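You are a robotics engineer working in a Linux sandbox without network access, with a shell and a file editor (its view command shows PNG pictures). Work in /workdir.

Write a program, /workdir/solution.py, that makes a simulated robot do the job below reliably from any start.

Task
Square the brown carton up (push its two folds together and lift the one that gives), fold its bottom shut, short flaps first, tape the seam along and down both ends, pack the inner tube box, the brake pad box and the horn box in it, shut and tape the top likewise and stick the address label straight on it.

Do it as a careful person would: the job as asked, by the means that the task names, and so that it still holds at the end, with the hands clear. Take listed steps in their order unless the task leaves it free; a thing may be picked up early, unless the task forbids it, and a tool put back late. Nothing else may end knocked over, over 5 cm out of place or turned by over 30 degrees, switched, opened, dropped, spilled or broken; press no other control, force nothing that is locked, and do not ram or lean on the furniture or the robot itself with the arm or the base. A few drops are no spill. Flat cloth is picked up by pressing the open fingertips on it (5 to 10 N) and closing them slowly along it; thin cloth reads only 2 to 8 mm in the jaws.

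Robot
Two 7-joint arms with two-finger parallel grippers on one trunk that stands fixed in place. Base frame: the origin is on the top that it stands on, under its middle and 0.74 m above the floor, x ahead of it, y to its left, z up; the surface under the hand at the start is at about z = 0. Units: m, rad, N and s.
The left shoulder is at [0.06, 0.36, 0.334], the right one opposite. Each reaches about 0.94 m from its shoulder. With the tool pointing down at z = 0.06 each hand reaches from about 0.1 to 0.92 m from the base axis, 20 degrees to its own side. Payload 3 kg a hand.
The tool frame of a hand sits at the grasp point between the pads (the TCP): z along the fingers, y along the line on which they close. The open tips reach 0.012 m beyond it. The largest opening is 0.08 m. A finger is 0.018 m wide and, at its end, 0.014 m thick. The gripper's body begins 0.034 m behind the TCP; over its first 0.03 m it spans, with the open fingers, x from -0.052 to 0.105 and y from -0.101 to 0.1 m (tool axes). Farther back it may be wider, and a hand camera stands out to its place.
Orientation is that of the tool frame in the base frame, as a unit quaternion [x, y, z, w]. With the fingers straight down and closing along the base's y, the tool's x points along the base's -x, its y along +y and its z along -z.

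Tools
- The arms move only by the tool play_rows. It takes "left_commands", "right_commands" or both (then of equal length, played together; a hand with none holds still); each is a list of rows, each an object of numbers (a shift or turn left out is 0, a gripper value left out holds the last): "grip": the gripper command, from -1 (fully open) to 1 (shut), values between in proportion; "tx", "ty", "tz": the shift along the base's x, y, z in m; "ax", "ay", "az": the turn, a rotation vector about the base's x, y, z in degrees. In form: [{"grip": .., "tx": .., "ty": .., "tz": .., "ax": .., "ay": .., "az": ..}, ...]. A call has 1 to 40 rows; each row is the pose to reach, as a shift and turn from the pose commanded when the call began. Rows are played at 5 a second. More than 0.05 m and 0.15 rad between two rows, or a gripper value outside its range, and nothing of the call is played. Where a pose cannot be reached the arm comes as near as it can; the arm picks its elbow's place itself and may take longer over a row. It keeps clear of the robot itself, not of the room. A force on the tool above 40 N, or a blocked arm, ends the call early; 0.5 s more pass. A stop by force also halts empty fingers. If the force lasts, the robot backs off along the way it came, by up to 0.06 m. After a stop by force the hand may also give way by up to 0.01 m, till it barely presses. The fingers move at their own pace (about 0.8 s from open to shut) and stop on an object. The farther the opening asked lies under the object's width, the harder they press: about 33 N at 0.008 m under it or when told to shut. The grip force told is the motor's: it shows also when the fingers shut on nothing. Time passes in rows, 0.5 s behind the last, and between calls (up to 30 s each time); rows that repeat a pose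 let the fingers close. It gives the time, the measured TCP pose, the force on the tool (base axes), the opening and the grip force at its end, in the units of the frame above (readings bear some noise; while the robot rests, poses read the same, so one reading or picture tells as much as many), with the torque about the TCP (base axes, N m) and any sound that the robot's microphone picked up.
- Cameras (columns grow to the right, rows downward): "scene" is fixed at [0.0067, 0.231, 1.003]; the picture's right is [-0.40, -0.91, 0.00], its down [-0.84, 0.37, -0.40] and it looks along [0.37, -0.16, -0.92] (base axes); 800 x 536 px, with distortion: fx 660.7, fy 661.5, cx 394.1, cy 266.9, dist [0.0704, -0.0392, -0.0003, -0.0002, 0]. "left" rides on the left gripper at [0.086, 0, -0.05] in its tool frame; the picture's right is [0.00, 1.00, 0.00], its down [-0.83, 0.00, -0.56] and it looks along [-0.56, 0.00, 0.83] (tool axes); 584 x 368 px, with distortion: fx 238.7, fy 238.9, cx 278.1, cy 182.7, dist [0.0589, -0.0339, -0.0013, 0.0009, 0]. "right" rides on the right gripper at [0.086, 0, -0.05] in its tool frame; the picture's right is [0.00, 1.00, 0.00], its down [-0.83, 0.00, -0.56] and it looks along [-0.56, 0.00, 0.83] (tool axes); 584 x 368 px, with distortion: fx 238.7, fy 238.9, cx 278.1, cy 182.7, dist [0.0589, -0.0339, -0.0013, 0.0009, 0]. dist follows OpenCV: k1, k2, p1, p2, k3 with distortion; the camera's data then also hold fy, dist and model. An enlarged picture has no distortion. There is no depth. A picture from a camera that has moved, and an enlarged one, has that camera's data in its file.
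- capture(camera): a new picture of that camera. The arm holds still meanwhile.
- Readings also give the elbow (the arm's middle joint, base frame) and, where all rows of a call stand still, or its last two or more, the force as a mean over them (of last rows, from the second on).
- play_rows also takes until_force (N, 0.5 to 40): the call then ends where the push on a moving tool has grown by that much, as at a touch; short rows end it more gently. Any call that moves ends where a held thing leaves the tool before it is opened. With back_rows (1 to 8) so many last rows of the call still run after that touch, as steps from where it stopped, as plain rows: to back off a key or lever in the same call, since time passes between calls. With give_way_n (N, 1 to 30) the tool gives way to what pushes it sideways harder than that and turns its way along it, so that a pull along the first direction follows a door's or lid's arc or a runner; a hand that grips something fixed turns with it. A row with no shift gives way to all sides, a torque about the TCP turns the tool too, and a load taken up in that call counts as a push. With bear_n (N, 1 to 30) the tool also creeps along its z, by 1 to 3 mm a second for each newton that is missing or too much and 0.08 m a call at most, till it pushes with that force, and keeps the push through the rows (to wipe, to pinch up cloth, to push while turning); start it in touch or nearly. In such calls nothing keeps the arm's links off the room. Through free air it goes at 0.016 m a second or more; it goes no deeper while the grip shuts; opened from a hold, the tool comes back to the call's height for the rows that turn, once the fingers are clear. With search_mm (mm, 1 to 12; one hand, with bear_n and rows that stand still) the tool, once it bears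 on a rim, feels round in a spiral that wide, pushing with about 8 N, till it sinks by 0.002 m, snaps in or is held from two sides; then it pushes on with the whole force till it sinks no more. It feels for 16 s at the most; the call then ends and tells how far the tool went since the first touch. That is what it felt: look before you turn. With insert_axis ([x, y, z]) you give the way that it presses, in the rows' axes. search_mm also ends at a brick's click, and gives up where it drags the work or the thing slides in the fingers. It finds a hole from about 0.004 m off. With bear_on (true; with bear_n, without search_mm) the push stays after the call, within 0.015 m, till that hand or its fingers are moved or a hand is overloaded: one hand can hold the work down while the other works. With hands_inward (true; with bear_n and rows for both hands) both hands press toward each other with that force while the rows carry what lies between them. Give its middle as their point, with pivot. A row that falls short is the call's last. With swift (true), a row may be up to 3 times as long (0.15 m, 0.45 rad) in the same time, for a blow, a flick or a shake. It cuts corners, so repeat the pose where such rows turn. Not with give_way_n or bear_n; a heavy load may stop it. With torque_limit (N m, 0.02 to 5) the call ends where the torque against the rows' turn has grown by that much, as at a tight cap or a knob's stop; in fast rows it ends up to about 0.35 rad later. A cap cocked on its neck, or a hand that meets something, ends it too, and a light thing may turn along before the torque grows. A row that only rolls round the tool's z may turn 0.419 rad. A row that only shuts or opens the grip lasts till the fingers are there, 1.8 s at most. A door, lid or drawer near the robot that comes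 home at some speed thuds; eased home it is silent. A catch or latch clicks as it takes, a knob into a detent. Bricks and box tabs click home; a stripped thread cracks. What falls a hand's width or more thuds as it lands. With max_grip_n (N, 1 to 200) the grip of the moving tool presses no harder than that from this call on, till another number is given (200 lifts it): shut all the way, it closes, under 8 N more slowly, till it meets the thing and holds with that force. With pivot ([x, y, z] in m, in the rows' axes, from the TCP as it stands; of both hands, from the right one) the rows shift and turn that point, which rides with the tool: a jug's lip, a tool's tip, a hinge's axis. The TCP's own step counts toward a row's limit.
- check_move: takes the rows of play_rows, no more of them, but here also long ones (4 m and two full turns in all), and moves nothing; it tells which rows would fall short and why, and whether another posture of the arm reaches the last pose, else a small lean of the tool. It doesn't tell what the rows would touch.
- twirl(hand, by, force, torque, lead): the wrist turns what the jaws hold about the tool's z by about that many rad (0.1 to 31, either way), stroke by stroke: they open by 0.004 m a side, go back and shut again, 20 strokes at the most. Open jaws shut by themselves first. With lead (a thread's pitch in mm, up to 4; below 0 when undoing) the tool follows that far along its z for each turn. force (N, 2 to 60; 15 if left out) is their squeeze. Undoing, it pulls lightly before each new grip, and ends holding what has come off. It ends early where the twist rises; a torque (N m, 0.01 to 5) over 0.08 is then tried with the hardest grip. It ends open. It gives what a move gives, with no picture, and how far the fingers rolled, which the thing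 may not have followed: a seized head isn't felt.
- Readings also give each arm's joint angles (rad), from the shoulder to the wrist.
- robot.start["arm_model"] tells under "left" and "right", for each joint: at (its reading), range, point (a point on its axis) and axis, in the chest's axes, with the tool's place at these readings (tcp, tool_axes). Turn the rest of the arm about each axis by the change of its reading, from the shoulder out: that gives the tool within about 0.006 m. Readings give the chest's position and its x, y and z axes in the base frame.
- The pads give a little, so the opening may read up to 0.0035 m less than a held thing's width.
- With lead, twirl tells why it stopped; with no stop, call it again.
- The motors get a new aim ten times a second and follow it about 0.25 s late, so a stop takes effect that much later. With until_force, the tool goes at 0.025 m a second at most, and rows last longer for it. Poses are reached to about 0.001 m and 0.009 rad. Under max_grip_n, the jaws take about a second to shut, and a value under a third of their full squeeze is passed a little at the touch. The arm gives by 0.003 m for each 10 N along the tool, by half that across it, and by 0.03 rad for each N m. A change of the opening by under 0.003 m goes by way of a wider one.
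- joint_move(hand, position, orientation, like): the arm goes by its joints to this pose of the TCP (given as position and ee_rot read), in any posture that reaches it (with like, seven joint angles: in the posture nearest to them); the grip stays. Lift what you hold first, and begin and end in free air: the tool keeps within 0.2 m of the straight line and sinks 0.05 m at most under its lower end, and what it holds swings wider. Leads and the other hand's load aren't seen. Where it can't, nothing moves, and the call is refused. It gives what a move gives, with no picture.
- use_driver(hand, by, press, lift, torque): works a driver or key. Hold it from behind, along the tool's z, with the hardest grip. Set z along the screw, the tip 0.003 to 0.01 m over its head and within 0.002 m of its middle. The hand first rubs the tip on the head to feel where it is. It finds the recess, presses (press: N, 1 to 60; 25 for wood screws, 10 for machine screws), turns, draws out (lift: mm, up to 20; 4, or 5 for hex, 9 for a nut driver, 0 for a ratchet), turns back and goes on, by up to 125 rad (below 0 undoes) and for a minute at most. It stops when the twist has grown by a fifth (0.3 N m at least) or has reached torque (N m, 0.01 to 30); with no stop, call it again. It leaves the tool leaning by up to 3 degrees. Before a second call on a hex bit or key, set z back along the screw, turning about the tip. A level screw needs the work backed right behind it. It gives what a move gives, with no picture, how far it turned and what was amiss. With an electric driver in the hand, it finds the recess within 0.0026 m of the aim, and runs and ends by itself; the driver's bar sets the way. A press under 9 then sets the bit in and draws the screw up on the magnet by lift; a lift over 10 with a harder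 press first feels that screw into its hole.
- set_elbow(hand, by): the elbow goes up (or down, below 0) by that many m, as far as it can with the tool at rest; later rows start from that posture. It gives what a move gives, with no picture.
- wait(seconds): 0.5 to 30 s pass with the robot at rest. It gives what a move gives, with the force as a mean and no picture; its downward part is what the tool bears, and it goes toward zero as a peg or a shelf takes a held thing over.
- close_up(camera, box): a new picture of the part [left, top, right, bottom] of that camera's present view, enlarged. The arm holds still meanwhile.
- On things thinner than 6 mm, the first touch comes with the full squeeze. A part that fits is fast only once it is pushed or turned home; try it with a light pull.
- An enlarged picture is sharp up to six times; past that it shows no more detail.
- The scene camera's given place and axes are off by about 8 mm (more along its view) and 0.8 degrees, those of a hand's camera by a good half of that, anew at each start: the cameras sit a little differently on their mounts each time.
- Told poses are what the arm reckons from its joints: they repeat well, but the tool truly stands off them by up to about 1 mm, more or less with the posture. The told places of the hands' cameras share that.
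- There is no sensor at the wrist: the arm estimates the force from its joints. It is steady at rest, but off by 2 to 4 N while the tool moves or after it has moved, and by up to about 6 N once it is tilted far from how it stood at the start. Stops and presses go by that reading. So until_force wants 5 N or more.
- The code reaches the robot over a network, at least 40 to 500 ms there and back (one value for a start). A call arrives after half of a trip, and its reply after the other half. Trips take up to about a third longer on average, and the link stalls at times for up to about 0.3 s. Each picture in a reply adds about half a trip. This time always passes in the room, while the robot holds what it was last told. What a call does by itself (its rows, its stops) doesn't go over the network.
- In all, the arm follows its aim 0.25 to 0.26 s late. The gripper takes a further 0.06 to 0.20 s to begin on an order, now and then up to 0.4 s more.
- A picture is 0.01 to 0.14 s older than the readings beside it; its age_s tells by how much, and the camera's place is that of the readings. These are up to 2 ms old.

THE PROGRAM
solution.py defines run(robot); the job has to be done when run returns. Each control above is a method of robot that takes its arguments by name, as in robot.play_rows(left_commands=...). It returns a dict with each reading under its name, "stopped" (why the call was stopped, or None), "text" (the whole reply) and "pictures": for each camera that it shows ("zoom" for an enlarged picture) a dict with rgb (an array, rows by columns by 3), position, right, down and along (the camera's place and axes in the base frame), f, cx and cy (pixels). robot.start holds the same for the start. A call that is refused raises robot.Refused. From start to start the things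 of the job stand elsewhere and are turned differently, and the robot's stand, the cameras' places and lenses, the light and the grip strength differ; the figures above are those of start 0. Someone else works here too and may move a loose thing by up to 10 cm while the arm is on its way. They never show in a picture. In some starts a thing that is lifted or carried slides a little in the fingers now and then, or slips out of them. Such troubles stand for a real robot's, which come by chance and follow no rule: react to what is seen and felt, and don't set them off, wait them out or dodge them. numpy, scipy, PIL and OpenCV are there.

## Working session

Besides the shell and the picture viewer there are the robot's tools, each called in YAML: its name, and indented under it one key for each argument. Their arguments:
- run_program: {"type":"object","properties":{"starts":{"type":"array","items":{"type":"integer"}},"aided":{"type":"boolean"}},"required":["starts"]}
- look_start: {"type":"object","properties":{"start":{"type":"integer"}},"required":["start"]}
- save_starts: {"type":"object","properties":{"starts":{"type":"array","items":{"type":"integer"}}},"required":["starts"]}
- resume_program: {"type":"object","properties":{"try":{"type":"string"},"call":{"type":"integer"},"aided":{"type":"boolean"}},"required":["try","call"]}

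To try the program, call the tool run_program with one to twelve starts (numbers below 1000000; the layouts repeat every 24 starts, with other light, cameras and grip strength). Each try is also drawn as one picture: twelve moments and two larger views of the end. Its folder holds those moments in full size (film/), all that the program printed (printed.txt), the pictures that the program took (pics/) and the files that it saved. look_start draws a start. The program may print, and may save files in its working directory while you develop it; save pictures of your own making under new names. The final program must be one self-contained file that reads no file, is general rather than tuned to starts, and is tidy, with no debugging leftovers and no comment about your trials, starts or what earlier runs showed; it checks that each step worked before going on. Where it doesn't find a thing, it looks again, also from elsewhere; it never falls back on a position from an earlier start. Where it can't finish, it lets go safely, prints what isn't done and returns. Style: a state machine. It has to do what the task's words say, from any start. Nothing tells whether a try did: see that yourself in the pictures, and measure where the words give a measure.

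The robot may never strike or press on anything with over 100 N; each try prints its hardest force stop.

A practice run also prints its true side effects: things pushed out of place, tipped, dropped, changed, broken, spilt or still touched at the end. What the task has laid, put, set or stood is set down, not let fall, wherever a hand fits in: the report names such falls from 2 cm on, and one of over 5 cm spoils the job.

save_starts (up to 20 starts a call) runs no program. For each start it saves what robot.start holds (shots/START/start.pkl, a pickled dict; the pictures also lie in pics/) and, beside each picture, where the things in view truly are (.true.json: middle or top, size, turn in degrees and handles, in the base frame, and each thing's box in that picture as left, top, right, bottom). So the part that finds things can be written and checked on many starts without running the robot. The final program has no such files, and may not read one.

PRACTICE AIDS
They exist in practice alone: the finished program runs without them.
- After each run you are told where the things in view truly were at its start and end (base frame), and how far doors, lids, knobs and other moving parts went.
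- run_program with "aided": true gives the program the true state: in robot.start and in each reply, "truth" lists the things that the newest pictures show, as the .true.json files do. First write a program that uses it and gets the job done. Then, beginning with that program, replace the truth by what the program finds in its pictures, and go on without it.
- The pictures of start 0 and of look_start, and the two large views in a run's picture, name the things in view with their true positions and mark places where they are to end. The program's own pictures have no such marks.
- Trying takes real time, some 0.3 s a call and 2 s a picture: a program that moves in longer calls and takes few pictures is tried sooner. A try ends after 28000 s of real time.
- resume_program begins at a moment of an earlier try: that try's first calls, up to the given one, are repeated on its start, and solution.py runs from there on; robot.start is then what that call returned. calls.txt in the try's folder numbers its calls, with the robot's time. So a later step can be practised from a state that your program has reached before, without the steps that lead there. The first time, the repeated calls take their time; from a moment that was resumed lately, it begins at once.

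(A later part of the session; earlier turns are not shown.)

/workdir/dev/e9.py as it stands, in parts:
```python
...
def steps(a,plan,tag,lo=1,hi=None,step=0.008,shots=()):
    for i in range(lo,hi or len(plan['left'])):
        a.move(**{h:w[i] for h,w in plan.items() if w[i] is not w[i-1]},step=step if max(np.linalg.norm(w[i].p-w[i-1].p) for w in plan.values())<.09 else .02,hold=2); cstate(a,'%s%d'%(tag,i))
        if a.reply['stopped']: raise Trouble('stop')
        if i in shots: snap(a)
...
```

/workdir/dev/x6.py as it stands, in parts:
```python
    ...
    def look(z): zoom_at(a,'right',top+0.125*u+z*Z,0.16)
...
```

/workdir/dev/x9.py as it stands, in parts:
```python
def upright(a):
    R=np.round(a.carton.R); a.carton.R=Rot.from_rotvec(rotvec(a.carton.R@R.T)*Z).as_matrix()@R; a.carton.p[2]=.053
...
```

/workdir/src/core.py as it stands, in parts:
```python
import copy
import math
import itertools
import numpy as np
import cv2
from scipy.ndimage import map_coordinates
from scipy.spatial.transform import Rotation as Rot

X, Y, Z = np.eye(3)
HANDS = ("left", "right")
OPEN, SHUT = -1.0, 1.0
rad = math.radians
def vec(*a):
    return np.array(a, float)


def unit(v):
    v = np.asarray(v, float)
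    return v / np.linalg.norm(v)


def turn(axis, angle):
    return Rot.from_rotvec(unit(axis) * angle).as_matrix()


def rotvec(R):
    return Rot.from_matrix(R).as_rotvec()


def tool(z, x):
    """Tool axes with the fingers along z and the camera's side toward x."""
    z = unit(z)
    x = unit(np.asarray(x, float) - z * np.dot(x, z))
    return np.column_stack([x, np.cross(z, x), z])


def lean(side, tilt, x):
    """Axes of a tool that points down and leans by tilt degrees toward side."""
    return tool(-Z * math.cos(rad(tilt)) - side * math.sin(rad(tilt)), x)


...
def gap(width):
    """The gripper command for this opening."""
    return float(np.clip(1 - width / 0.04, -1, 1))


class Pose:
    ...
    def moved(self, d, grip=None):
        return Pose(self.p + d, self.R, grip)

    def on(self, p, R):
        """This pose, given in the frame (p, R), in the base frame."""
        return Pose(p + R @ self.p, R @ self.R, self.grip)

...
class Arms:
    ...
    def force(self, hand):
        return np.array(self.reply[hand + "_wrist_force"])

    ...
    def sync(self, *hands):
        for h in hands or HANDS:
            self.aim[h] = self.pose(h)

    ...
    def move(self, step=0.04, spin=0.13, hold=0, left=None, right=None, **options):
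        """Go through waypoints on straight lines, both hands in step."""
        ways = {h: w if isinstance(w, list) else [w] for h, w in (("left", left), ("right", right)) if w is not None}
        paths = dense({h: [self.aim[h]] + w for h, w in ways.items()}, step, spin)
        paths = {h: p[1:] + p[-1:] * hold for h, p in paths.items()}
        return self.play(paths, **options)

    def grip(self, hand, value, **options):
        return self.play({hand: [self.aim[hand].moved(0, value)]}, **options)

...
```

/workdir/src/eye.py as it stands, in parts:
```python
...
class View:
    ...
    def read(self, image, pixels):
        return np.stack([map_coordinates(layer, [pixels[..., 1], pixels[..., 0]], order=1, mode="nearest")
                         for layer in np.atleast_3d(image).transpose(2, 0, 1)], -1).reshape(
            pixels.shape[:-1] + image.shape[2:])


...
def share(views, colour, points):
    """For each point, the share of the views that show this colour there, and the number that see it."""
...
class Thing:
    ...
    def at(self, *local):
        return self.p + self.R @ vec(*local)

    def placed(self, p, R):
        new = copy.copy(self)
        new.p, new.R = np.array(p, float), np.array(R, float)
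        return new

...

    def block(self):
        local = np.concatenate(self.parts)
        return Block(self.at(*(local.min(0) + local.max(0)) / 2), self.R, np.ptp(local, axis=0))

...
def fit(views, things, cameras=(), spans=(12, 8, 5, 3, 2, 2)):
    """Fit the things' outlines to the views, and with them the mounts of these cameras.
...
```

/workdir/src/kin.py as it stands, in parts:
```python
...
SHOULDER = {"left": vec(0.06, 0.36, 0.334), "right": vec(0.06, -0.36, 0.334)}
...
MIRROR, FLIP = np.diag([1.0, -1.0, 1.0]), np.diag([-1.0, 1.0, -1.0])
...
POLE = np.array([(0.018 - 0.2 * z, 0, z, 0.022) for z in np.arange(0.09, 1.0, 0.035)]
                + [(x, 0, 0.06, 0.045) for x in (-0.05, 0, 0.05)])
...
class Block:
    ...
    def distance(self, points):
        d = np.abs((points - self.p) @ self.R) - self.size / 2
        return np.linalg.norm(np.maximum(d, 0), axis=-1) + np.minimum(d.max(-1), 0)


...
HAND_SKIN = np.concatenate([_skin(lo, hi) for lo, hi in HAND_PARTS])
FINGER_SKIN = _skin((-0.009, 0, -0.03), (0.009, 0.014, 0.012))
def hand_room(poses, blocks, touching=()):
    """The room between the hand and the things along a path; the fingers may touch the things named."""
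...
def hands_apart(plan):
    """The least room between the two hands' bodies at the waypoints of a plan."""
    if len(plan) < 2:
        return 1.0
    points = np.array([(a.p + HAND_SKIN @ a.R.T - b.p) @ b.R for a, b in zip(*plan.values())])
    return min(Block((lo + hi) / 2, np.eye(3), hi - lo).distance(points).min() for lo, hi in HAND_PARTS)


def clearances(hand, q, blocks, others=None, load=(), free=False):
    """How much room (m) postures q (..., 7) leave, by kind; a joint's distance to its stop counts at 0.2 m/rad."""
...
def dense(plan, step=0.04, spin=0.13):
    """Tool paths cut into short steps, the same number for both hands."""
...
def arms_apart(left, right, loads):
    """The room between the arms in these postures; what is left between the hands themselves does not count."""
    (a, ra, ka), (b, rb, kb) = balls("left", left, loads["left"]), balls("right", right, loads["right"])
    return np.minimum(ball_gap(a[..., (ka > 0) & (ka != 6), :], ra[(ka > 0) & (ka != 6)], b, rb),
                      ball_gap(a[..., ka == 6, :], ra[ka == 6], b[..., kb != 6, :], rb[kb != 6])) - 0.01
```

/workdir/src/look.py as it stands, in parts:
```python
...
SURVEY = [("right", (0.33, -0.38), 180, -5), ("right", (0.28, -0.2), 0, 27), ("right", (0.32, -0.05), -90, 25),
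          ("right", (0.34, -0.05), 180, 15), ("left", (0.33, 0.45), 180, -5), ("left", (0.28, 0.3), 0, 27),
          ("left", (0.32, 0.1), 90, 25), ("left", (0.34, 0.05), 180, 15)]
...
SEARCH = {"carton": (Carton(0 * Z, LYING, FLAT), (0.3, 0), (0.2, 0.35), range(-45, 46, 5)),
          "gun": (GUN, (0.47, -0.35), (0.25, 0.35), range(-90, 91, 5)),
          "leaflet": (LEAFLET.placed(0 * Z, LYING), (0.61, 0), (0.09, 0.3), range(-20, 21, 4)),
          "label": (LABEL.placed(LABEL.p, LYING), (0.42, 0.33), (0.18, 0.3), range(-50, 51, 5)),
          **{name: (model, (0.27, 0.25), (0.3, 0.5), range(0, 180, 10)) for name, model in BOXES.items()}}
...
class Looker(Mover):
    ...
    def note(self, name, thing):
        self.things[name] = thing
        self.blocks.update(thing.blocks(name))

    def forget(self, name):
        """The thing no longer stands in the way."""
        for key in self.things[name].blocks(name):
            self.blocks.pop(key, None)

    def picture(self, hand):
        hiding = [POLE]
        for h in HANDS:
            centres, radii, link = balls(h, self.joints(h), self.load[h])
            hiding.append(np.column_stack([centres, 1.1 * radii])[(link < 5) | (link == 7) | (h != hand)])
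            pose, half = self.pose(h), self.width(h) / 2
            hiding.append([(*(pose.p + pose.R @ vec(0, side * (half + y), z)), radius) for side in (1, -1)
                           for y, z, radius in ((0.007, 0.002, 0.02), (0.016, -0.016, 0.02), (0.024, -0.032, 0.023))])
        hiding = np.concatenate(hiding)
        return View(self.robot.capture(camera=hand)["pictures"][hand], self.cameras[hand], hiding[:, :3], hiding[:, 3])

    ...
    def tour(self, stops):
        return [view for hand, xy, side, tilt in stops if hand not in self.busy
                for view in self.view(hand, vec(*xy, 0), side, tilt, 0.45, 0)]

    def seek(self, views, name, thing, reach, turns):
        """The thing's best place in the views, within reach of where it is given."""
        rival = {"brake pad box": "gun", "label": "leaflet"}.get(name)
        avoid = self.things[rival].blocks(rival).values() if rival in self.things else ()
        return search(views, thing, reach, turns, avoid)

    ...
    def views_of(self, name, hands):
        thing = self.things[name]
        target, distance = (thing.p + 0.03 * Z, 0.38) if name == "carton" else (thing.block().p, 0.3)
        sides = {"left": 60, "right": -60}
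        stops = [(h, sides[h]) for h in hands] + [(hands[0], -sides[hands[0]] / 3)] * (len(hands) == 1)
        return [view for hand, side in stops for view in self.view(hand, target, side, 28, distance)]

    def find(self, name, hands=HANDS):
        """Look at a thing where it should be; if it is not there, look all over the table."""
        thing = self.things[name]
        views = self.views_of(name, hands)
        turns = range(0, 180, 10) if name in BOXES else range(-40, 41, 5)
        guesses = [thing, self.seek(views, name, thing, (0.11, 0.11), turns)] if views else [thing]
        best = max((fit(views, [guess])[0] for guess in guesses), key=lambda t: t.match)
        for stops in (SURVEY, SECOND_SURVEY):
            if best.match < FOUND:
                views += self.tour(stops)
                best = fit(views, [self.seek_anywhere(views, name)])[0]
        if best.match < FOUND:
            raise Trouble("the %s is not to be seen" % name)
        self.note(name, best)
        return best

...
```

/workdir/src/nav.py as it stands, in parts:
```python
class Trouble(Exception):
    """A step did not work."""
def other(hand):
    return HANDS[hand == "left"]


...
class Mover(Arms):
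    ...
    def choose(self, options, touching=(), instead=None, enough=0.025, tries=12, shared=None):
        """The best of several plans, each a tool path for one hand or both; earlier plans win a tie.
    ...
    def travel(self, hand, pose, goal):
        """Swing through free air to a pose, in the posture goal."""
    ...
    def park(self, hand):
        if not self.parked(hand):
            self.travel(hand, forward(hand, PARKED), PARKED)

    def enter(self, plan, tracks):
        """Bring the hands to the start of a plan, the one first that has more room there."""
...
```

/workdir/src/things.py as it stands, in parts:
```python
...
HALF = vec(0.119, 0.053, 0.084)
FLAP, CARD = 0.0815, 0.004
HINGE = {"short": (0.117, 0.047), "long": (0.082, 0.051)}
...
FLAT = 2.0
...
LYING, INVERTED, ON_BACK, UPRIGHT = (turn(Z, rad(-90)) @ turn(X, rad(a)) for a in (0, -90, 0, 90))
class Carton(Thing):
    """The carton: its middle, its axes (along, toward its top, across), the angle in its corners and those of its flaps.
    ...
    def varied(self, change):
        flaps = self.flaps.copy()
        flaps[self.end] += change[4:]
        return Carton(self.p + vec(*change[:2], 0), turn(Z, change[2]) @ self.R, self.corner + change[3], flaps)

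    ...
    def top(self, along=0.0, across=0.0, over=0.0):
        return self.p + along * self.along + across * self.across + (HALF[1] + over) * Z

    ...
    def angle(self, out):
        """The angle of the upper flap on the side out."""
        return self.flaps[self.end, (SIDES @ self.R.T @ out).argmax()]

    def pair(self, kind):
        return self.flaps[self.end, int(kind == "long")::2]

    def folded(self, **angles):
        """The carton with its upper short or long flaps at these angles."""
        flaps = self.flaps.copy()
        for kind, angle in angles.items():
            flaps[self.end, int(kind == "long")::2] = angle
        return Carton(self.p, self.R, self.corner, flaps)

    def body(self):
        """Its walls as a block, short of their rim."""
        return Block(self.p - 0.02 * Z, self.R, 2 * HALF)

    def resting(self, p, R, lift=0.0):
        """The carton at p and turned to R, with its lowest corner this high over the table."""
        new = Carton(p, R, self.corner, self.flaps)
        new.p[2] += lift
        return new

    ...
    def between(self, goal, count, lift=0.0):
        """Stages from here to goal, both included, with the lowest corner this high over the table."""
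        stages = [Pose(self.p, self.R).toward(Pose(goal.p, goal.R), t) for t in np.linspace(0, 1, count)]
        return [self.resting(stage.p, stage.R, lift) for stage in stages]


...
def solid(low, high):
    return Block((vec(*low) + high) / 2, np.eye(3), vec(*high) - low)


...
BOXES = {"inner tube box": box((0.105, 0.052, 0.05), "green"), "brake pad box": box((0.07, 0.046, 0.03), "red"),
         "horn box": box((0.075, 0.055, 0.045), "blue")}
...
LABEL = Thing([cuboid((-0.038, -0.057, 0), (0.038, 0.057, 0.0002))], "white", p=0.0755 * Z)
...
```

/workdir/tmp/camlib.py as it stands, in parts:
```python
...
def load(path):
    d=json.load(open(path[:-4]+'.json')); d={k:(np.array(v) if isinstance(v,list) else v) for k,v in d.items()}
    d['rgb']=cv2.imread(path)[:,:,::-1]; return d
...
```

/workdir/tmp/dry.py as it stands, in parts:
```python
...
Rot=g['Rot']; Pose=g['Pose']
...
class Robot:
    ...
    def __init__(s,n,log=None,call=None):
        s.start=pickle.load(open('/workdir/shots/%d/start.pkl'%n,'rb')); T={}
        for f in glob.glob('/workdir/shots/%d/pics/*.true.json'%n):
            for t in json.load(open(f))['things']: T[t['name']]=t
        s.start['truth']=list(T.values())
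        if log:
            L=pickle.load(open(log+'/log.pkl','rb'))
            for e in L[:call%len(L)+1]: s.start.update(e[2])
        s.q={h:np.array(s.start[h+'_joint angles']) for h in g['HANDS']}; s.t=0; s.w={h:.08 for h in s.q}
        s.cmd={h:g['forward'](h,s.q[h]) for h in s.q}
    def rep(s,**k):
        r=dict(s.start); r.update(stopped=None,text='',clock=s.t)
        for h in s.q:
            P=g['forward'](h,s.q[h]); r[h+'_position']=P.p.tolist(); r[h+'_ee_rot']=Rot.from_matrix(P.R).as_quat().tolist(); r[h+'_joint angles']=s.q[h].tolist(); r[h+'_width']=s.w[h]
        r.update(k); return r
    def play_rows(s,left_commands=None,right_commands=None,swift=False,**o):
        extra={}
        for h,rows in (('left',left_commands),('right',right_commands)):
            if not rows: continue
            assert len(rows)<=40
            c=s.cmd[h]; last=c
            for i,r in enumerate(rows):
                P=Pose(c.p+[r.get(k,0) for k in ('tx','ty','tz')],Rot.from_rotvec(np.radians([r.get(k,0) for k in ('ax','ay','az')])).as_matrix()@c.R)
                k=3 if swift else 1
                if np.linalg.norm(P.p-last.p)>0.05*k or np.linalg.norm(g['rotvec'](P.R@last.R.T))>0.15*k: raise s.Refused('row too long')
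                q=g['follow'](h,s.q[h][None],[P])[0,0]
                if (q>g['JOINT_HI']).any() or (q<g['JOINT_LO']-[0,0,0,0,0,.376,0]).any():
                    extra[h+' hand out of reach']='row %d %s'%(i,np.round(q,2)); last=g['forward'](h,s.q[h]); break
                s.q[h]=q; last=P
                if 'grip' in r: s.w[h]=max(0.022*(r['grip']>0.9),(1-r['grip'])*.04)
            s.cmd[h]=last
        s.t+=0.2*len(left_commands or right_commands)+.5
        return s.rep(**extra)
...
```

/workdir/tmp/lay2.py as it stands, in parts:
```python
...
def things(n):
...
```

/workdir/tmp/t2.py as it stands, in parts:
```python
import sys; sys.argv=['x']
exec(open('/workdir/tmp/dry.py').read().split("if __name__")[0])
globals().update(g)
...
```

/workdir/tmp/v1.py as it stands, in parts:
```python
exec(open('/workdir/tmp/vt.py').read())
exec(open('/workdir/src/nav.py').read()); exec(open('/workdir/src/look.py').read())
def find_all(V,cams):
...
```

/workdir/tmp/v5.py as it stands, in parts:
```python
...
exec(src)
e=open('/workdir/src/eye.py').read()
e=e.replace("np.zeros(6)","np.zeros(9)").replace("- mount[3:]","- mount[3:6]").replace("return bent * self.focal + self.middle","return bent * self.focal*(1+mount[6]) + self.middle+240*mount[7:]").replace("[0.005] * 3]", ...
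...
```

```bash
cd /workdir; cat > src/plans.py <<'E'


def leaning(tip, out, tilt, camera=1):
    """Shut fingers that lean toward out, their inner edge at tip; the camera is on the outer side or (-1) the inner."""
    R = lean(out, tilt, camera * out)
    return Pose(tip - R @ vec(-0.009 * camera, 0, 0.012), R, SHUT)


def touch(point, normal, R, grip=SHUT):
    """Fingers with axes R that touch a face, the middle of their tips over point."""
    return Pose(point + normal * (np.abs(normal @ R) @ (0.009, 0.014, 0)) - 0.012 * R[:, 2], R, grip)


def raised(pose, height):
    return pose.moved(height * Z, pose.grip)


def drag_plans(start, goal):
    """Both hands press on the flat carton and shift it."""
    plans = []
    for across, tilt, left, right in itertools.product((0.02, 0.09), (0, 12), (1, -1), (1, -1)):
        plan = {}
        for hand, side, camera in (("left", -1, left), ("right", 1, right)):
            R = lean(side * X, tilt, side * camera * X)
            press = touch(vec(0.135 * side, across, 0.003 + 0.0015 * side - start.p[2] - 0.0005), Z, R)
            poses = [press.on(stage.p, stage.R) for stage in start.between(goal, 3)]
            plan[hand] = [raised(poses[0], 0.1), raised(poses[0], 0.015)] + poses + [raised(poses[-1], 0.1)]
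        plans.append(plan)
    return plans


def square_plan(carton, shift, across=-0.02, camera=-1):
    """The fingers push the folds together and the right one lifts its fold, on to where the carton will stay square."""
    along = carton.along
    fold = carton.p * (1, 1, 0) - (0.115 + 0.08 * math.cos(rad(carton.corner))) * along + across * carton.across

    def stage(corner, press, over=0.0):
        c, s = math.cos(rad(corner)), math.sin(rad(corner))
        foot = fold + shift * (1 - max(c, 0)) * along
        height = np.interp(corner, (40, 50, 60, 70), (0.0035, 0.004, 0.008, 0.016))
        wall = max(0, height - 0.006) * c / s - CARD * s * (corner > 45)
        return (leaning(foot + (press + wall) * along + height * Z, -along, np.interp(corner, (40, 75), (8, 32))),
                leaning(foot + (0.23 + 0.16 * c - press) * along + (0.003 + over + 0.16 * s) * Z, along, 8, camera))

    start = max(FLAT, carton.corner)
    rising = [stage(start, -0.01)] + [stage(a, np.interp(a, (12, 35), (0.007, 0.002)))
                                      for a in (start, 6, 12, 20, 30, 40, 50, 60, 70, 80, 90, 96) if a >= start]
    left, right = map(list, zip(*rising))
    left += [left[-1].moved(-0.01 * along), left[-1].moved(0.14 * (Z - along))]
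    right += [stage(100, 0, -0.001)[1]] * 2 + [stage(a, 0, (a - 110) * 1e-4)[1] for a in (110, 120, 128, 133.5)]
    right += [stage(a, -0.003, 0.008)[1] for a in (125, 110, 95, 80)]
    return {"left": [raised(left[0], 0.1), raised(left[0], 0.02)] + left,
            "right": [raised(right[0], 0.1), raised(right[0], 0.02)] + right + [right[-1].moved(0.04 * (along + Z))]}


def overfolded(carton, shift):
    return Carton(carton.p + (shift - 0.08 * math.cos(rad(carton.corner)) - 0.056) * carton.along, carton.R, 134)


def clamp_plan(stages, turned, point, up, tilt):
    """Both hands clamp the end walls and take the carton through stages, themselves turning as the stages in turned."""
    start, goal, plan = stages[0], stages[-1], {}
    point = point + X * point[2] / math.tan(rad(start.corner))
    for hand, out in zip(HANDS, (-X, X)):
        R = tool(-out * math.sin(rad(tilt)) - up * math.cos(rad(tilt)), out)
        poses = [Pose(stage.at(*point + (HALF[0] - 0.003) * out) - like.R @ R @ vec(-0.009, 0, 0.012), like.R @ R, SHUT)
                 for stage, like in zip(stages, turned)]
        first, last = poses[0].moved(start.R @ out * 0.02, SHUT), poses[-1].moved(goal.R @ out * 0.015, SHUT)
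        plan[hand] = [raised(first, 0.06), first] + poses + [last, raised(last, 0.06)]
    return plan


def shift_plans(start, goal):
    stages = start.between(goal, 3)
    point = np.round(start.R[2] + start.R[0]) * (0, 0.022, 0.05)
    return [clamp_plan(stages, stages, point, start.R.T @ turn(-start.along, rad(away)) @ Z, tilt)
            for away in (10, 25, 0, 40) for tilt in (20, 14)]


def turn_plans(start, goal, leans):
    """A quarter turn: the hands turn only a part of the way, and the carton rolls through the rest between them."""
    back = -unit(goal.R @ start.R[2] * (1, 1, 0))
    landing = [goal.rolled(back, angle) for angle in (25, 17, 8, 0)]
    air = [start] + start.between(landing[0], 5, 0.015)
    return [clamp_plan(air + landing, air + landing[:1] * 4, np.round(start.R[2] + goal.R[2]) * (0, height, 0.05),
                       start.R.T @ turn(-start.along, rad(away)) @ Z, tilt)
            for away in leans for tilt in (20, 10) for height in (0.025, 0.015)]


def tip_plans(start, goal):
    """One hand takes the upper long flap of the lying carton between its fingers and tips the carton upright."""
    point = vec(0, HINGE["long"][1] + FLAP - 0.018, HINGE["long"][0])
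    rolling = [start.rolled(-start.R[:, 1], angle) for angle in np.linspace(0, 45, 5)]
    plans = []
    for hand, camera in itertools.product(HANDS[::-1], (1, -1)):
        R = tool(-Y, camera * X)
        first = Pose(start.at(*point), rolling[-1].R @ R, gap(0.06))
        near = first.moved(0.04 * start.R[:, 1], first.grip)
        poses = [raised(near, 0.05), near, first]
        poses += [Pose(stage.at(*point), first.R, gap(0.01 + 0.036 * math.sin(rad(45 - 11.25 * k))))
                  for k, stage in enumerate(rolling)]
        poses += [Pose(stage.at(*point), stage.R @ R, SHUT) for stage in rolling[-1].between(goal, 5, 0.001)]
        plans.append({hand: poses + [poses[-1].moved(0, gap(0.03)), poses[-1].moved(0.07 * Z, gap(0.03))]})
    return plans


def on_flap(hinge, out, angle, reach, R, face=1):
    """Fingers on a flap's outer face (or -1, its inner one), reach from the hinge, with the flap folded in by angle."""
    c, s = math.cos(rad(angle)), math.sin(rad(angle))
    normal, way = face * (out * c + Z * s), Z * c - out * s
    if normal @ R[:, 2] > 0:
        side = unit(normal - R[:, 2] * (normal @ R[:, 2]))
        return touch(hinge + FLAP * way + (FLAP - reach) * R[:, 2] + CARD / 2 * side, side, R)
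    return touch(hinge + reach * way + CARD / 2 * normal, normal, R)


def spread_plans(carton, kind, till):
    """Both hands bend a pair of flaps outward."""
    u, v = carton.along, carton.across
    if kind == "short":
        ways = [{hand: (out, lean(unit(tilt * out + away * v), math.hypot(tilt, away), out))
                 for hand, out in zip(HANDS, (-u, u))} for tilt, away in ((15, 0), (15, 10), (10, 20))]
    else:
        ways = [{hand: (-v, lean(-v, near, -camera * v)), other(hand): (v, lean(v, far, v))} for (near, far), camera, hand
                in itertools.product(((12, 25), (5, 30), (20, 20), (12, 12)), (-1, 1), HANDS)]
    plans = []
    for way in ways:
        plan = {}
        for hand in HANDS:
            out, R = way[hand]
            first = max(carton.pair(kind).max(), 0) + 10
            arc = [on_flap(carton.hinge(kind, out), out, a, 0.06, R, -1) for a in (first, 0, -20, -40, -60, -80, -95, -till)]
            plan[hand] = [raised(arc[0], 0.06)] + arc + [arc[-3], arc[-4], raised(arc[-5], 0.05)]
        plans.append(plan)
    return plans


def short_plans(carton, till):
    """Both hands fold the short flaps in, and on past level so that they stay down."""
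    first = min(carton.pair("short").min(), 0) - 6
    angles = [first] + [a for a in (-45, -30, -15, 0, 20, 40, 60, 75, 90, 105, 115) if a > first + 5] + [till]
    plans = []
    for tilt, away in ((15, 0), (10, 0), (20, 0), (15, 6), (10, 10)):
        plan = {}
        for hand, out in zip(HANDS, (-carton.along, carton.along)):
            R = lean(unit(tilt * out + away * carton.across), math.hypot(tilt, away), out)
            arc = [on_flap(carton.hinge("short", out), out, a, np.interp(a, (-20, 20, 90), (0.06, 0.054, 0.036)), R)
                   for a in angles]
            entry = arc[0].moved(0.01 * out, SHUT)
            plan[hand] = [raised(entry, 0.07), entry] + arc + [arc[-4], raised(arc[-4], 0.13)]
        plans.append(plan)
    return plans


def long_arc(carton, out, along, back, tilt, camera):
    """The way of fingers that close a long flap, leaning more and more toward back."""
    hinge = carton.hinge("long", out) + along * carton.along
    first = np.clip(carton.angle(out) - 20, -85, -50)
    arc = [on_flap(hinge, out, a, np.interp(a, (0, 60), (0.066, 0.054)),
                   lean(back, np.interp(a, (-20, 70), (-4, tilt)), camera * back))
           for a in (first, -45, -25, 0, 20, 40, 60, 75, 88)]
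    arc[0] = arc[0].moved(0.01 * (out + Z), SHUT)
    return [raised(arc[0], 0.08)] + arc


def far_plans(carton):
    """The left hand holds both short flaps down while the right one closes the far long flap over them."""
    v = carton.across
    press = Pose(carton.top(0, -0.055, -0.006), tool(-Z, -v), OPEN)
    left = [raised(press, height) for height in (0.1, 0, 0, 0, 0, 0, 0, 0.01, 0.01, 0.02, 0.02, 0.11)]
    plans = []
    for tilt, aside, along in itertools.product((40, 50), (0, -25, 25), (-0.04, -0.06)):
        far = long_arc(carton, v, along, turn(Z, rad(aside)) @ v, tilt, 1)
        plans.append({"left": left, "right": far[:1] + far[:-1] + [raised(far[-1], -0.007)] * 2})
    return plans


def near_plans(carton):
    """The left hand closes the near long flap and then holds both, a finger on each."""
    v = carton.across
    plans = []
    for tilt, aside, along, camera in ((25, 30, 0.055, -1), (10, 30, 0.055, -1), (10, -30, 0.065, -1), (20, -35, 0.07, -1),
                                       (25, 30, 0.055, 1), (10, 30, 0.055, 1), (10, -50, 0.07, 1), (25, 50, 0.06, 1)):
        near = long_arc(carton, -v, along, turn(Z, rad(aside)) @ -v, tilt, camera)
        plans.append({"left": near + [near[-1].moved(d, OPEN) for d in (0, 0.033 * v, 0.033 * v - 0.0075 * Z)]})
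    return plans


# The hand on the gun's handle, in the gun's frame, and balls that cover the gun in the hand's.
GRIP = Pose((-0.187, 0.0335, 0.002), lean(X, 12, -X))
GUN_LOAD = [(*GRIP.R.T @ (vec(x, y, 0) - GRIP.p), radius) for x, y, radius in
            ((0, 0, 0.03), (-0.04, 0.025, 0.035), (-0.103, 0.06, 0.06), (-0.22, 0.0335, 0.022), (-0.25, 0.0335, 0.022),
             (-0.28, 0.0335, 0.022))]
# The roller's way, in legs: along the seam, over the carton's top, and the handle's angle to the way of travel.
TAPING = {"come": [(-0.161, 0.06, 95), (-0.151, -0.05, 95)],
          "stick": [(-0.125, -0.05, 95)],
          "climb": [(-0.125, 0, 95), (-0.129, 0.01, 95), (-0.119, 0.009, 92), (-0.08, 0.007, 92)],
          "cross": [(-0.04, 0.007, 88), (0, 0.007, 80), (0.04, 0.007, 68), (0.08, 0.007, 55), (0.105, 0.007, 44)],
          "descend": [(0.119, 0.008, 38), (0.13, 0.008, 34), (0.137, 0.002, 30), (0.137, -0.012, 28),
                      (0.127, -0.012, 28), (0.127, -0.055, 28)],
          "cut": [(0.127, -0.055, 48), (0.13, -0.055, 56)],
          "leave": [(0.16, -0.055, 56), (0.18, 0.03, 56)]}


def gun_pose(carton, along, over, angle):
    handle = carton.along * math.cos(rad(angle)) + Z * math.sin(rad(angle))
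    R = np.column_stack([-handle, np.cross(handle, carton.across), carton.across])
    return GRIP.on(carton.top(along, 0, over), R)


def gun_path(gun):
    """From over the gun, down onto its handle, and up with it."""
    grasp = GRIP.on(gun.p, gun.R)
    return [grasp.moved(-0.07 * grasp.R[:, 2], OPEN), grasp.moved(0, OPEN), grasp.moved(0.03 * Z),
            grasp.moved(0.1 * Z + 0.04 * X)]


# How each box goes in: along and across the seam, its roll, the hand's pitch, and the height of its middle.
PACKING = {"inner tube box": (-0.06, 0.007, -25, 18, 0.047), "brake pad box": (0.005, 0.005, 2, 15, 0.032),
           "horn box": (0.058, -0.009, 17, 6, 0.045)}
BOX_LOAD = [(x, 0, 0.022, 0.036) for x in (-0.025, 0.025)]


def box_grasp(thing, x, pitch):
    return Pose(thing.p + Z * (thing.p[2] - 0.003), lean(-x, pitch, x), OPEN)


def pick_plans(thing, skews, pitches):
    plans = []
    for skew, pitch, hand, sign in itertools.product(skews, pitches, HANDS, (1, -1)):
        grasp = box_grasp(thing, sign * turn(Z, rad(skew)) @ thing.R[:, 0], pitch)
        plans.append({hand: [raised(grasp, 0.08), grasp, raised(grasp, 0.13)]})
    return plans


def pack_plans(carton, name, hand):
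    along, across, roll, pitch, height = PACKING[name]
    rolled = turn(-carton.across, rad(roll))
    plans = []
    for x in (carton.across, -carton.across):
        middle = carton.p * (1, 1, 0) + along * carton.along + across * x + height * Z
        pose = Pose(middle + rolled @ Z * (BOXES[name].p[2] - 0.003), rolled @ lean(-x, pitch, x))
        plans.append({hand: [raised(pose, 0.17), raised(pose, 0.05), pose]})
    return plans


def scoop_plans(label):
    """The lower finger lifts the label's free end into line with the fingers, and they close on it."""
    way, plans = label.R[:, 1], []
    end = label.at(0, -0.057, 0)
    for slope, camera in itertools.product(map(rad, (60, 55, 65, 70)), (1, -1)):
        down, over = way * math.cos(slope) - Z * math.sin(slope), way * math.sin(slope) + Z * math.cos(slope)
        R = tool(down, camera * np.cross(Z, way))
        stages = [(end - 0.012 * way - 0.004 * Z, 0.06), (end - 0.003 * way - 0.004 * Z, 0.06)]
        stages += [(end + 0.038 * (way * (1 - math.cos(a)) + Z * math.sin(a)), width)
                   for a, width in zip(np.linspace(0, slope, 5), (0.06, 0.06, 0.05, 0.02, 0))]
        poses = [Pose(point + 0.002 * down + width / 2 * over, R, gap(width)) for point, width in stages]
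        plans.append({"left": [raised(poses[0], 0.06)] + poses
                      + [raised(poses[-1], 0.03), poses[-1].moved(0.12 * Z - 0.02 * way)]})
    return plans


def lay_plans(carton):
    """The left hand lays the label down from its far end on, and lets go once the right one presses that end."""
    u, slope, plans = carton.along, rad(55), []
    down, over = u * math.cos(slope) - Z * math.sin(slope), u * math.sin(slope) + Z * math.cos(slope)
    for across, camera, tilt, side in itertools.product((0.04, -0.04), (1, -1), (20, 35), (1, -1)):
        end = carton.top(0.065, across)
        tips = [end - 0.1 * down + height * Z for height in (0.06, 0.02, 0)]
        tips += [end - (0.1 - bent + bent * math.sin(slope) / slope) * u + bent * (1 - math.cos(slope)) / slope * Z
                 for bent in (0.1, 0.045)]
        left = [Pose(tip - 0.012 * down, tool(down, camera * carton.across)) for tip in tips]
        left += [left[-1]] * 2 + [left[-1].moved(d, gap(0.02)) for d in (
            0.01 * over, 0.01 * over - 0.015 * u, 0.01 * over - 0.04 * u + 0.01 * Z, 0.06 * Z - 0.05 * u)]
        press = touch(end - 0.02 * u, Z, lean(u, tilt, side * u))
        away = press.moved(0.09 * Z + 0.05 * u, SHUT)
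        plans.append({"left": left, "right": [away] * 5 + [raised(press, 0.02)] + [raised(press, -0.003)] * 5 + [away]})
    return plans


def press_plans(label):
    """Two fingertips press the label down, from one end to the other."""
    plans = []
    for hand, tilt, camera in itertools.product(HANDS[::-1], (0, 15), (1, -1)):
        way = label.R[:, 1] * np.sign(label.R[1, 1] * SHOULDER[hand][1])
        presses = [touch(label.p + along * way, Z, lean(way, tilt, camera * way), gap(0.034))
                   for along in np.linspace(0.046, -0.046, 5) * -np.sign(way[1])]
        plans.append({hand: [raised(presses[0], 0.06)] + [raised(press, height) for press in presses
                                                          for height in (0.008, -0.003, -0.003, 0.008)]
                      + [raised(presses[-1], 0.06)]})
    return plans
E
cat > src/job.py <<'E'


SPOT_X = 0.268
# The angles that the flaps are bent to, and those at which they come to rest.
SPREAD = {"long": (106, -53), "short": (120, -62)}
OVERFOLD = ((132, 68), (122, 59))


def room_to(blocks, points):
    return min(block.distance(points).min() for block in blocks)


def hand_points(plan):
    finger = np.concatenate([FINGER_SKIN, FINGER_SKIN @ MIRROR, HAND_SKIN])
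    return np.concatenate([pose.p + finger @ pose.R.T for path in plan.values() for pose in path])


class Handler(Looker):
    """The ways of handling things that several steps share."""

    def __init__(self, robot):
        super().__init__(robot)
        self.held = {}
        self.spot = self.gun_home = None

    def begin(self, name, options, need=0.0, **limits):
        """Go to the start of the best plan for work on a thing, and make sure that the thing is still there."""
        plan = self.approach(options, need, **limits)
        self.confirm(name, list(plan))
        return plan

    def begin_on_carton(self, options, whole=False, **limits):
        instead = {"carton": self.carton.body() if whole else None}
        return self.begin("carton", options, -0.005, touching=("carton",), instead=instead, **limits)

    def follow(self, plan, *legs):
        """Play a plan in legs, each given by the waypoint that it ends before and the length of its steps."""
        first = 1
        for last, step in legs:
            paths = {h: path[first:last] for h, path in plan.items() if path[first:last]}
            self.go(**paths, step=step, spin=min(0.13, 7 * step), hold=1)
            first = last

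    def expect(self, carton, *others):
        """Look whether the carton is now as expected, or like one of the others."""
        self.note("carton", carton)
        return self.find("carton", others=others)

    def centre(self, x=SPOT_X):
        """Shift the carton back to the work spot if it has strayed."""
        carton = self.carton
        turned = carton.yaw + math.pi / 2
        if abs(carton.p[0] - x) > 0.014 or abs(carton.p[1] - self.spot) > 0.03 or abs(turned) > 0.07:
            goal = carton.resting((x, self.spot, 0), turn(Z, -turned) @ carton.R)
            self.follow(self.begin_on_carton(shift_plans(carton, goal)), (2, 0.02), (3, 0.006), (-1, 0.008), (None, 0.03))
            self.expect(goal)

    def grasp(self, hand, name, load, widths):
        self.grip(hand, SHUT)
        if not widths[0] < self.width(hand) < widths[1]:
            self.grip(hand, OPEN)
            raise Trouble("the fingers missed the " + name)
        self.held[hand], self.load[hand] = name, load
        self.forget(name)

    def holds(self, hand):
        if self.width(hand) < 0.008:
            raise Trouble("the %s has slipped out" % self.held[hand])

    def release(self, hand, grip):
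        self.holds(hand)
        self.grip(hand, grip)
        self.load[hand] = []
        del self.held[hand]

    def pick_box(self, name, skews, pitches):
        """Pick a box up; gives the hand."""
        (hand, path), = self.begin(name, pick_plans(self.things[name], skews, pitches), touching=(name,), tries=40).items()
        self.go(**{hand: path[1]}, step=0.02, hold=1)
        self.grasp(hand, name, BOX_LOAD, (0.04, 0.074))
        self.go(**{hand: path[2].moved(0)}, step=0.025)
        self.holds(hand)
        return hand

    def set_box_down(self, hand, keep_clear):
        """Set the held box on a free place from which it can be packed."""
        name, held = self.held[hand], self.pose(hand).R
        model, was = BOXES[name], self.things[name]
        lengthwise = self.width(hand) > model.block().size[1] + 0.008
        others = [block for key, block in self.blocks.items() if key != "leaflet"]
        places = []
        for x, y in itertools.product(np.arange(0.1, 0.56, 0.03), np.arange(0.2, 0.72, 0.03)):
            out = (vec(x, y, 0) - SHOULDER["left"]) * (1, 1, 0)
            place = model.placed((x, y, model.p[2]), turn(Z, math.atan2(out[1], out[0])))
            around = place.p + 1.5 * (place.points() - place.p)
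            if 0.24 < np.linalg.norm(out) < 0.5 and self.blocks["leaflet"].distance(place.p) > 0.15 \
                    and place.block().distance(keep_clear).min() > 0.02 and room_to(others, place.points()) > 0.045 \
                    and self.bare(around[::7] * (1, 1, 0)).mean() > 0.9:
                places.append(place)
        for place in sorted(places, key=lambda t: np.linalg.norm(t.p - was.p))[:12]:
            pitch = math.degrees(math.asin(held[2, 0]))
            plans = []
            for sign in (1, -1):
                pose = box_grasp(place, sign * place.R[:, int(lengthwise)], pitch).moved(0.001 * Z)
                plans.append({hand: [raised(pose, 0.1), pose]})
            room, plan, tracks = self.choose(plans)
            if room > 0.01 and self.choose(pick_plans(place, (0,), PACKING[name][3:4]))[0] > 0.01:
                self.enter(plan, tracks)
                self.follow(plan, (2, 0.015))
                self.release(hand, OPEN)
                self.note(name, place)
                return self.go(**{hand: plan[hand][0]})
        raise Trouble("there is no free place for the " + name)

    def move_box(self, name, keep_clear):
        self.find(name, ("left",))
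        skews = (0, 25, -25) + (90,) * bool(BOXES[name].block().size[0] < 0.072)
        self.set_box_down(self.pick_box(name, skews, (0, 20, -20)), keep_clear)

    def work_zone(self):
        grid = np.meshgrid(np.arange(0.15, 0.43, 0.02), self.spot + np.arange(-0.2, 0.21, 0.02), 0.02)
        return np.stack(grid, -1).reshape(-1, 3)

    def fetch_gun(self):
        gun = self.find("gun", ("right",))
        path = self.begin("gun", [{"right": gun_path(gun)}], -0.01, touching=gun.solids)["right"]
        self.go(right=path[1], step=0.02, hold=1)
        self.grasp("right", "gun", GUN_LOAD, (0.012, 0.028))
        self.go(right=path[2], step=0.01)
        self.go(right=path[3], step=0.02)
        self.holds("right")

    def lay_gun(self, keep_clear=None):
        """Lay the gun where it was at first, or as near to there as leaves these points clear."""
        reach = 0.036 if keep_clear is None else 0.11
        shifts = [vec(x, y, 0) for x in np.arange(-0.06, 0.061, 0.015) for y in np.arange(0, -0.11, -0.015)]
        places = [self.gun_home.varied((*shift[:2], 0)) for shift in sorted(shifts, key=np.linalg.norm)
                  if np.linalg.norm(shift) < reach]
        base = solid((-0.1, -0.45, 0), (0.135, -0.27, 0.1))
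        places = [place for place in places if place is places[0] or base.distance(place.points()).min() > 0.005]
        places = [place for place in places if min(room_to(place.blocks("gun").values(), points) for points in (
            self.carton.points(), self.things["leaflet"].points(), Z[None] if keep_clear is None else keep_clear)) > 0.012]
        plans = [{"right": [pose.moved(0) for pose in gun_path(place)[::-1]]} for place in places]
        plan = self.approach(plans, -0.01, enough=0.015)
        self.follow(plan, (2, 0.02), (3, 0.006))
        self.release("right", OPEN)
        self.note("gun", places[plans.index(plan)])
        self.go(right=plan["right"][3])

    def hold_carton(self):
        """The left hand holds the carton down behind the gun."""
        u, plans = self.carton.along, []
        for tilt, camera in itertools.product((0, 15), (u, -u)):
            press = touch(self.carton.top(-0.06), Z, lean(-u, tilt, camera), OPEN)
            plans.append({"left": [raised(press, height) for height in (0.07, 0.01, -0.004)]})
        self.follow(self.approach(plans, -0.005, instead={"carton": self.carton.body()}), (2, 0.02), (3, 0.007))

    def lift(self, hand, height=0.09):
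        self.busy.discard(hand)
        return self.move(**{hand: self.aim[hand].moved(height * Z)}, step=0.02)


class Job(Handler):
    """The state machine: each state does one step, checks it and gives the name of the next."""

    def __init__(self, robot):
        super().__init__(robot)
        self.to_pack = list(PACKING)

    def survey(self):
        self.blocks = {"leaflet": solid((0.53, -0.4, 0), (0.75, 0.3, 0.27)), "things": solid((0, -0.6, 0), (0.65, 0.8, 0.1))}
        self.go(**{h: self.aim[h].moved(max(0.01, 0.38 - self.aim[h].p[2]) * Z, OPEN) for h in HANDS})
        self.survey_table()
        self.gun_home = self.things["gun"]
        self.spot = float(np.clip(self.gun_home.at(-0.187, 0.0335, 0)[1] + 0.27, 0, 0.09))
        return "make_room"

    def squaring_places(self):
        """Places for the flat carton, the cheapest first, each with the points that it needs clear and what is on them."""
        carton, movable = self.carton, {"gun": 0.5, **dict.fromkeys(BOXES, 0.12)}
        places = [Carton((x, y, 0), turn(Z, rad(yaw)) @ LYING, carton.corner) for x in (0.33, 0.315, 0.345, 0.3)
                  for y in self.spot + np.arange(-0.16, 0.12, 0.02) for yaw in (0, 6, -6)]
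        places += [carton] * bool(0.3 < carton.p[0] < 0.35 and abs(carton.yaw + math.pi / 2) < 0.12)
        ranked = sorted(((0.5 * np.linalg.norm(place.p - carton.p) + 0.1 * (place is not carton)
                          + 2 * abs(place.p[0] - 0.33) + 0.4 * abs(place.yaw + math.pi / 2)
                          + abs(place.p[1] + 0.08 - shift - self.spot), place, shift)
                         for place in places for shift in (0, 0.06, 0.12)), key=lambda entry: entry[0])
        found = []
        for cost, place, shift in ranked:
            if len(found) >= 8 and cost > sorted(entry[0] for entry in found)[7]:
                break
            plan = square_plan(place, shift)
            points = np.concatenate([hand_points({h: path[2:-2:2] for h, path in plan.items()}),
                                     overfolded(place, shift).points()]
                                    + [stage.points() for stage in carton.between(place, 3)[1:] if place is not carton])
            blocking = [name for name, thing in self.things.items() if name != "carton"
                        and room_to(thing.blocks(name).values(), points) < 0.006
                        or name in BOXES and thing.block().distance(self.work_zone()).min() < 0.01]
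            if all(name in movable for name in blocking):
                found.append((cost + sum(movable[name] for name in blocking), place, plan, points, blocking))
        return [entry[1:] for entry in sorted(found, key=lambda entry: entry[0])]

    def make_room(self):
        """Move what is in the way, and bring the flat carton to where both folds can be reached."""
        for place, plan, points, blocking in self.squaring_places():
            gone = {key: None for name in blocking + ["carton"] for key in self.things[name].blocks(name)}
            if self.choose([plan], instead=gone)[0] > 0.008:
                break
        else:
            raise Trouble("there is no room to square the carton up")
        boxes = [name for name in blocking if name in BOXES]
        if boxes:
            self.move_box(max(boxes, key=lambda name: self.things[name].p[1]), np.concatenate([points, self.work_zone()]))
        elif blocking:
            self.fetch_gun()
            self.lay_gun(points)
        elif place is not self.carton:
            plan = self.begin_on_carton(drag_plans(self.carton, place))
            self.follow(plan, (2, 0.025), (3, 0.004), (5, 0.008), (6, 0.025))
            if np.linalg.norm(self.expect(place, self.carton).p - place.p) > 0.015:
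                raise Trouble("the flat carton did not follow the fingers")
            return "square"
        return "make_room" if blocking else "square"

    def square(self):
        carton = self.carton
        others = [block for name, block in self.blocks.items() if name != "carton"]
        shifts = sorted((0, 0.06, 0.12), key=lambda shift: abs(carton.p[1] + 0.08 - shift - self.spot))
        options = [(shift, square_plan(carton, shift, across, camera)) for shift in shifts
                   if room_to(others, overfolded(carton, shift).points()) > 0.002
                   for across in (-0.02, 0.02) for camera in (-1, 1)]
        plan = self.begin_on_carton([plan for _, plan in options], enough=0.02)
        shift = next(shift for shift, option in options if option is plan)
        self.follow(plan, (2, 0.03), (3, 0.01), (4, 0.003))
        if min(self.force("left") @ -carton.along, self.force("right") @ carton.along) < 3 and carton.corner < 10:
            raise Trouble("the fingers missed the folds")
        lifted = len(plan["left"])
        self.follow({h: path[3:] for h, path in plan.items()}, (lifted - 4, 0.006), (lifted - 3, 0.03), (lifted + 1, 0.006),
                    (None, 0.015))
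        middle = carton.p + (shift - 0.08 * math.cos(rad(carton.corner))) * carton.along
        others = [Carton(middle + 0.08 * math.cos(rad(a)) * carton.along, carton.R, a) for a in (FLAT, 20, 45, 65)]
        if self.expect(Carton(middle, carton.R, 86), *others).corner < 78:
            raise Trouble("the carton did not stay square")
        return "invert"

    def quarter_turn(self, R, places, leans):
        start = self.carton
        options = [(goal, plan) for goal in (start.resting((x, self.spot, 0), R) for x in places)
                   for plan in turn_plans(start, goal, leans)]
        plan = self.begin_on_carton([plan for _, plan in options], tries=20, enough=0.02)
        self.follow(plan, (2, 0.02), (3, 0.006), (4, 0.01), (-6, 0.02), (-2, 0.007), (-1, 0.008), (None, 0.03))
        self.turned(next(goal for goal, option in options if option is plan), start)

    def turned(self, goal, start):
        if abs(self.expect(goal, start).R[2] @ goal.R[2]) < 0.9:
            raise Trouble("the carton did not turn over")

    def invert(self):
        self.quarter_turn(INVERTED, (SPOT_X, SPOT_X + 0.012), (0, 10, -10))
        return "spread_long"

    def spread(self, kind):
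        till, rest = SPREAD[kind]
        plan = self.begin_on_carton(spread_plans(self.carton, kind, till), whole=True)
        self.follow(plan, (2, 0.02), (9, 0.008), (None, 0.015))
        if self.expect(self.carton.folded(**{kind: rest}), self.carton).pair(kind).max() > rest + 15:
            raise Trouble("the %s flaps did not stay open" % kind)

    def spread_long(self):
        self.centre()
        self.spread("long")
        return "spread_short" if self.carton.end and self.to_pack else "fold_short"

    def spread_short(self):
        self.centre()
        self.spread("short")
        return "pack"

    def fold_short(self):
        till, rest = OVERFOLD[self.carton.end]
        plan = self.begin_on_carton(short_plans(self.carton, till), whole=True)
        self.follow(plan, (2, 0.02), (-2, 0.008), (None, 0.02))
        if self.expect(self.carton.folded(short=rest), self.carton).pair("short").min() < 40:
            raise Trouble("the short flaps did not stay in")
        return "fold_long"

    def fold_long(self):
        self.centre()
        carton = self.carton
        plan = self.begin_on_carton(far_plans(carton), whole=True)
        self.follow(plan, (2, 0.01), (11, 0.01), (None, 0.025))
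        self.busy = {"right"}
        plan = self.approach(near_plans(carton), -0.005, touching=("carton",), instead={"carton": carton.body()})
        self.follow(plan, (2, 0.02), (-1, 0.01), (None, 0.003))
        self.note("carton", carton.folded(short=90, long=90))
        self.busy = {"left"}
        self.go(right=self.aim["right"].moved(0.08 * Z + 0.04 * X), step=0.02)
        if self.find("carton", ("right",), [carton.folded(short=90)]).pair("long").min() < 75:
            raise Trouble("the long flaps did not close")
        return "tape"

    def tape(self):
        self.fetch_gun()
        legs = {leg: [gun_pose(self.carton, *stage) for stage in stages] for leg, stages in TAPING.items()}
        self.approach([{"right": sum(legs.values(), [])}], -0.015, shared=7, instead={"carton": self.carton.body()})
        self.go(right=legs["come"][1], step=0.02, hold=1)
        self.heard = ""
        self.go(right=legs["stick"], step=0.005, hold=3)
        self.go(right=legs["climb"], step=0.008, hold=2)
        if "rip" not in self.heard:
            raise Trouble("the tape did not take hold")
        self.busy = {"right"}
        self.lift("left")
        self.park("left")
        self.go(right=legs["cross"], step=0.01, spin=0.05, hold=2)
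        self.hold_carton()
        self.go(right=legs["descend"], step=0.006, spin=0.05, hold=1)
        self.go(right=legs["cut"], step=0.008, spin=0.04, hold=1)
        if "snap" not in self.heard:
            raise Trouble("the tape was not cut")
        self.go(right=legs["leave"], left=self.aim["left"].moved(0.08 * Z), step=0.02)
        self.busy = set()
        self.lay_gun()
        return "check_tape"

    def check_tape(self):
        if self.find("carton").pair("long").min() < 75:
            raise Trouble("the flaps have come open")
        return "label" if self.carton.end else "lay_down"

    def lay_down(self):
        self.quarter_turn(ON_BACK, (0.31, 0.29), (70, 80, 60))
        return "stand_up"

    def stand_up(self):
        start = self.carton
        goal = start.resting((SPOT_X, self.spot, 0), UPRIGHT)
        self.follow(self.begin_on_carton(tip_plans(start, goal)), (3, 0.015), (-2, 0.01), (None, 0.025))
        self.turned(goal, start)
        return "spread_long"

    def pack(self):
        name = self.to_pack[0]
        pitch = PACKING[name][3:4]
        if self.choose(pick_plans(self.find(name, ("left",)), (0,), pitch), (name,))[0] < 0.004:
            self.move_box(name, self.work_zone())
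            return "pack"
        hand = self.pick_box(name, (0,), pitch)
        plan = self.approach(pack_plans(self.carton, name, hand), -0.005, instead={"carton": None})
        self.follow(plan, (2, 0.025), (3, 0.01))
        self.release(hand, gap(self.width(hand) + 0.01))
        self.go(**{hand: plan[hand][1]}, step=0.01)
        self.go(**{hand: plan[hand][0]})
        self.to_pack.pop(0)
        self.find("carton")
        return "pack" if self.to_pack else "fold_short"

    def label(self):
        label = self.find("label", ("left",))
        plan = self.begin("label", scoop_plans(label), -0.005, touching=("feeder",), enough=0.015)
        self.follow(plan, (2, 0.02), (8, 0.004), (9, 0.005), (None, 0.02))
        self.load["left"] = [(0, 0, z, 0.04) for z in (0.03, 0.08)]
        carton = self.carton
        plan = self.approach(lay_plans(carton), -0.005, touching=("carton",), instead={"carton": carton.body()}, tries=20)
        self.follow(plan, (5, 0.005), (6, 0.02), (10, 0.005), (None, 0.02))
        self.load["left"] = []
        end = plan["right"][6].p + 0.012 * plan["right"][6].R[:, 2]
        across = (end - carton.p) @ carton.across
        self.things["stuck label"] = LABEL.placed(carton.top(0, across, 0.0005), turn(Z, carton.yaw + math.pi / 2))
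        return "press_label"

    def press_label(self):
        label = self.things["stuck label"]
        plan = self.approach(press_plans(label), -0.005, touching=("carton",))
        self.follow(plan, (2, 0.02), (-1, 0.006), (None, 0.03))
        return "finish"

    def finish(self):
        for hand in HANDS:
            self.park(hand)
        return "done"

    def recover(self):
        """Get the hands clear, and put down what they hold."""
        for hand in HANDS:
            if hand in self.held and self.width(hand) < 0.008:
                self.note(self.held[hand], self.things[self.held.pop(hand)])
                self.load[hand] = []
            if hand not in self.held:
                self.grip(hand, gap(self.width(hand) + 0.02))
            self.lift(hand)
        for hand, name in list(self.held.items()):
            self.lay_gun() if name == "gun" else self.set_box_down(hand, self.work_zone())
        if self.things:
            self.find("carton")

    def step(self, state):
        return getattr(self, state)()

    def run(self, state="survey"):
        failures = collections.Counter()
        while state != "done":
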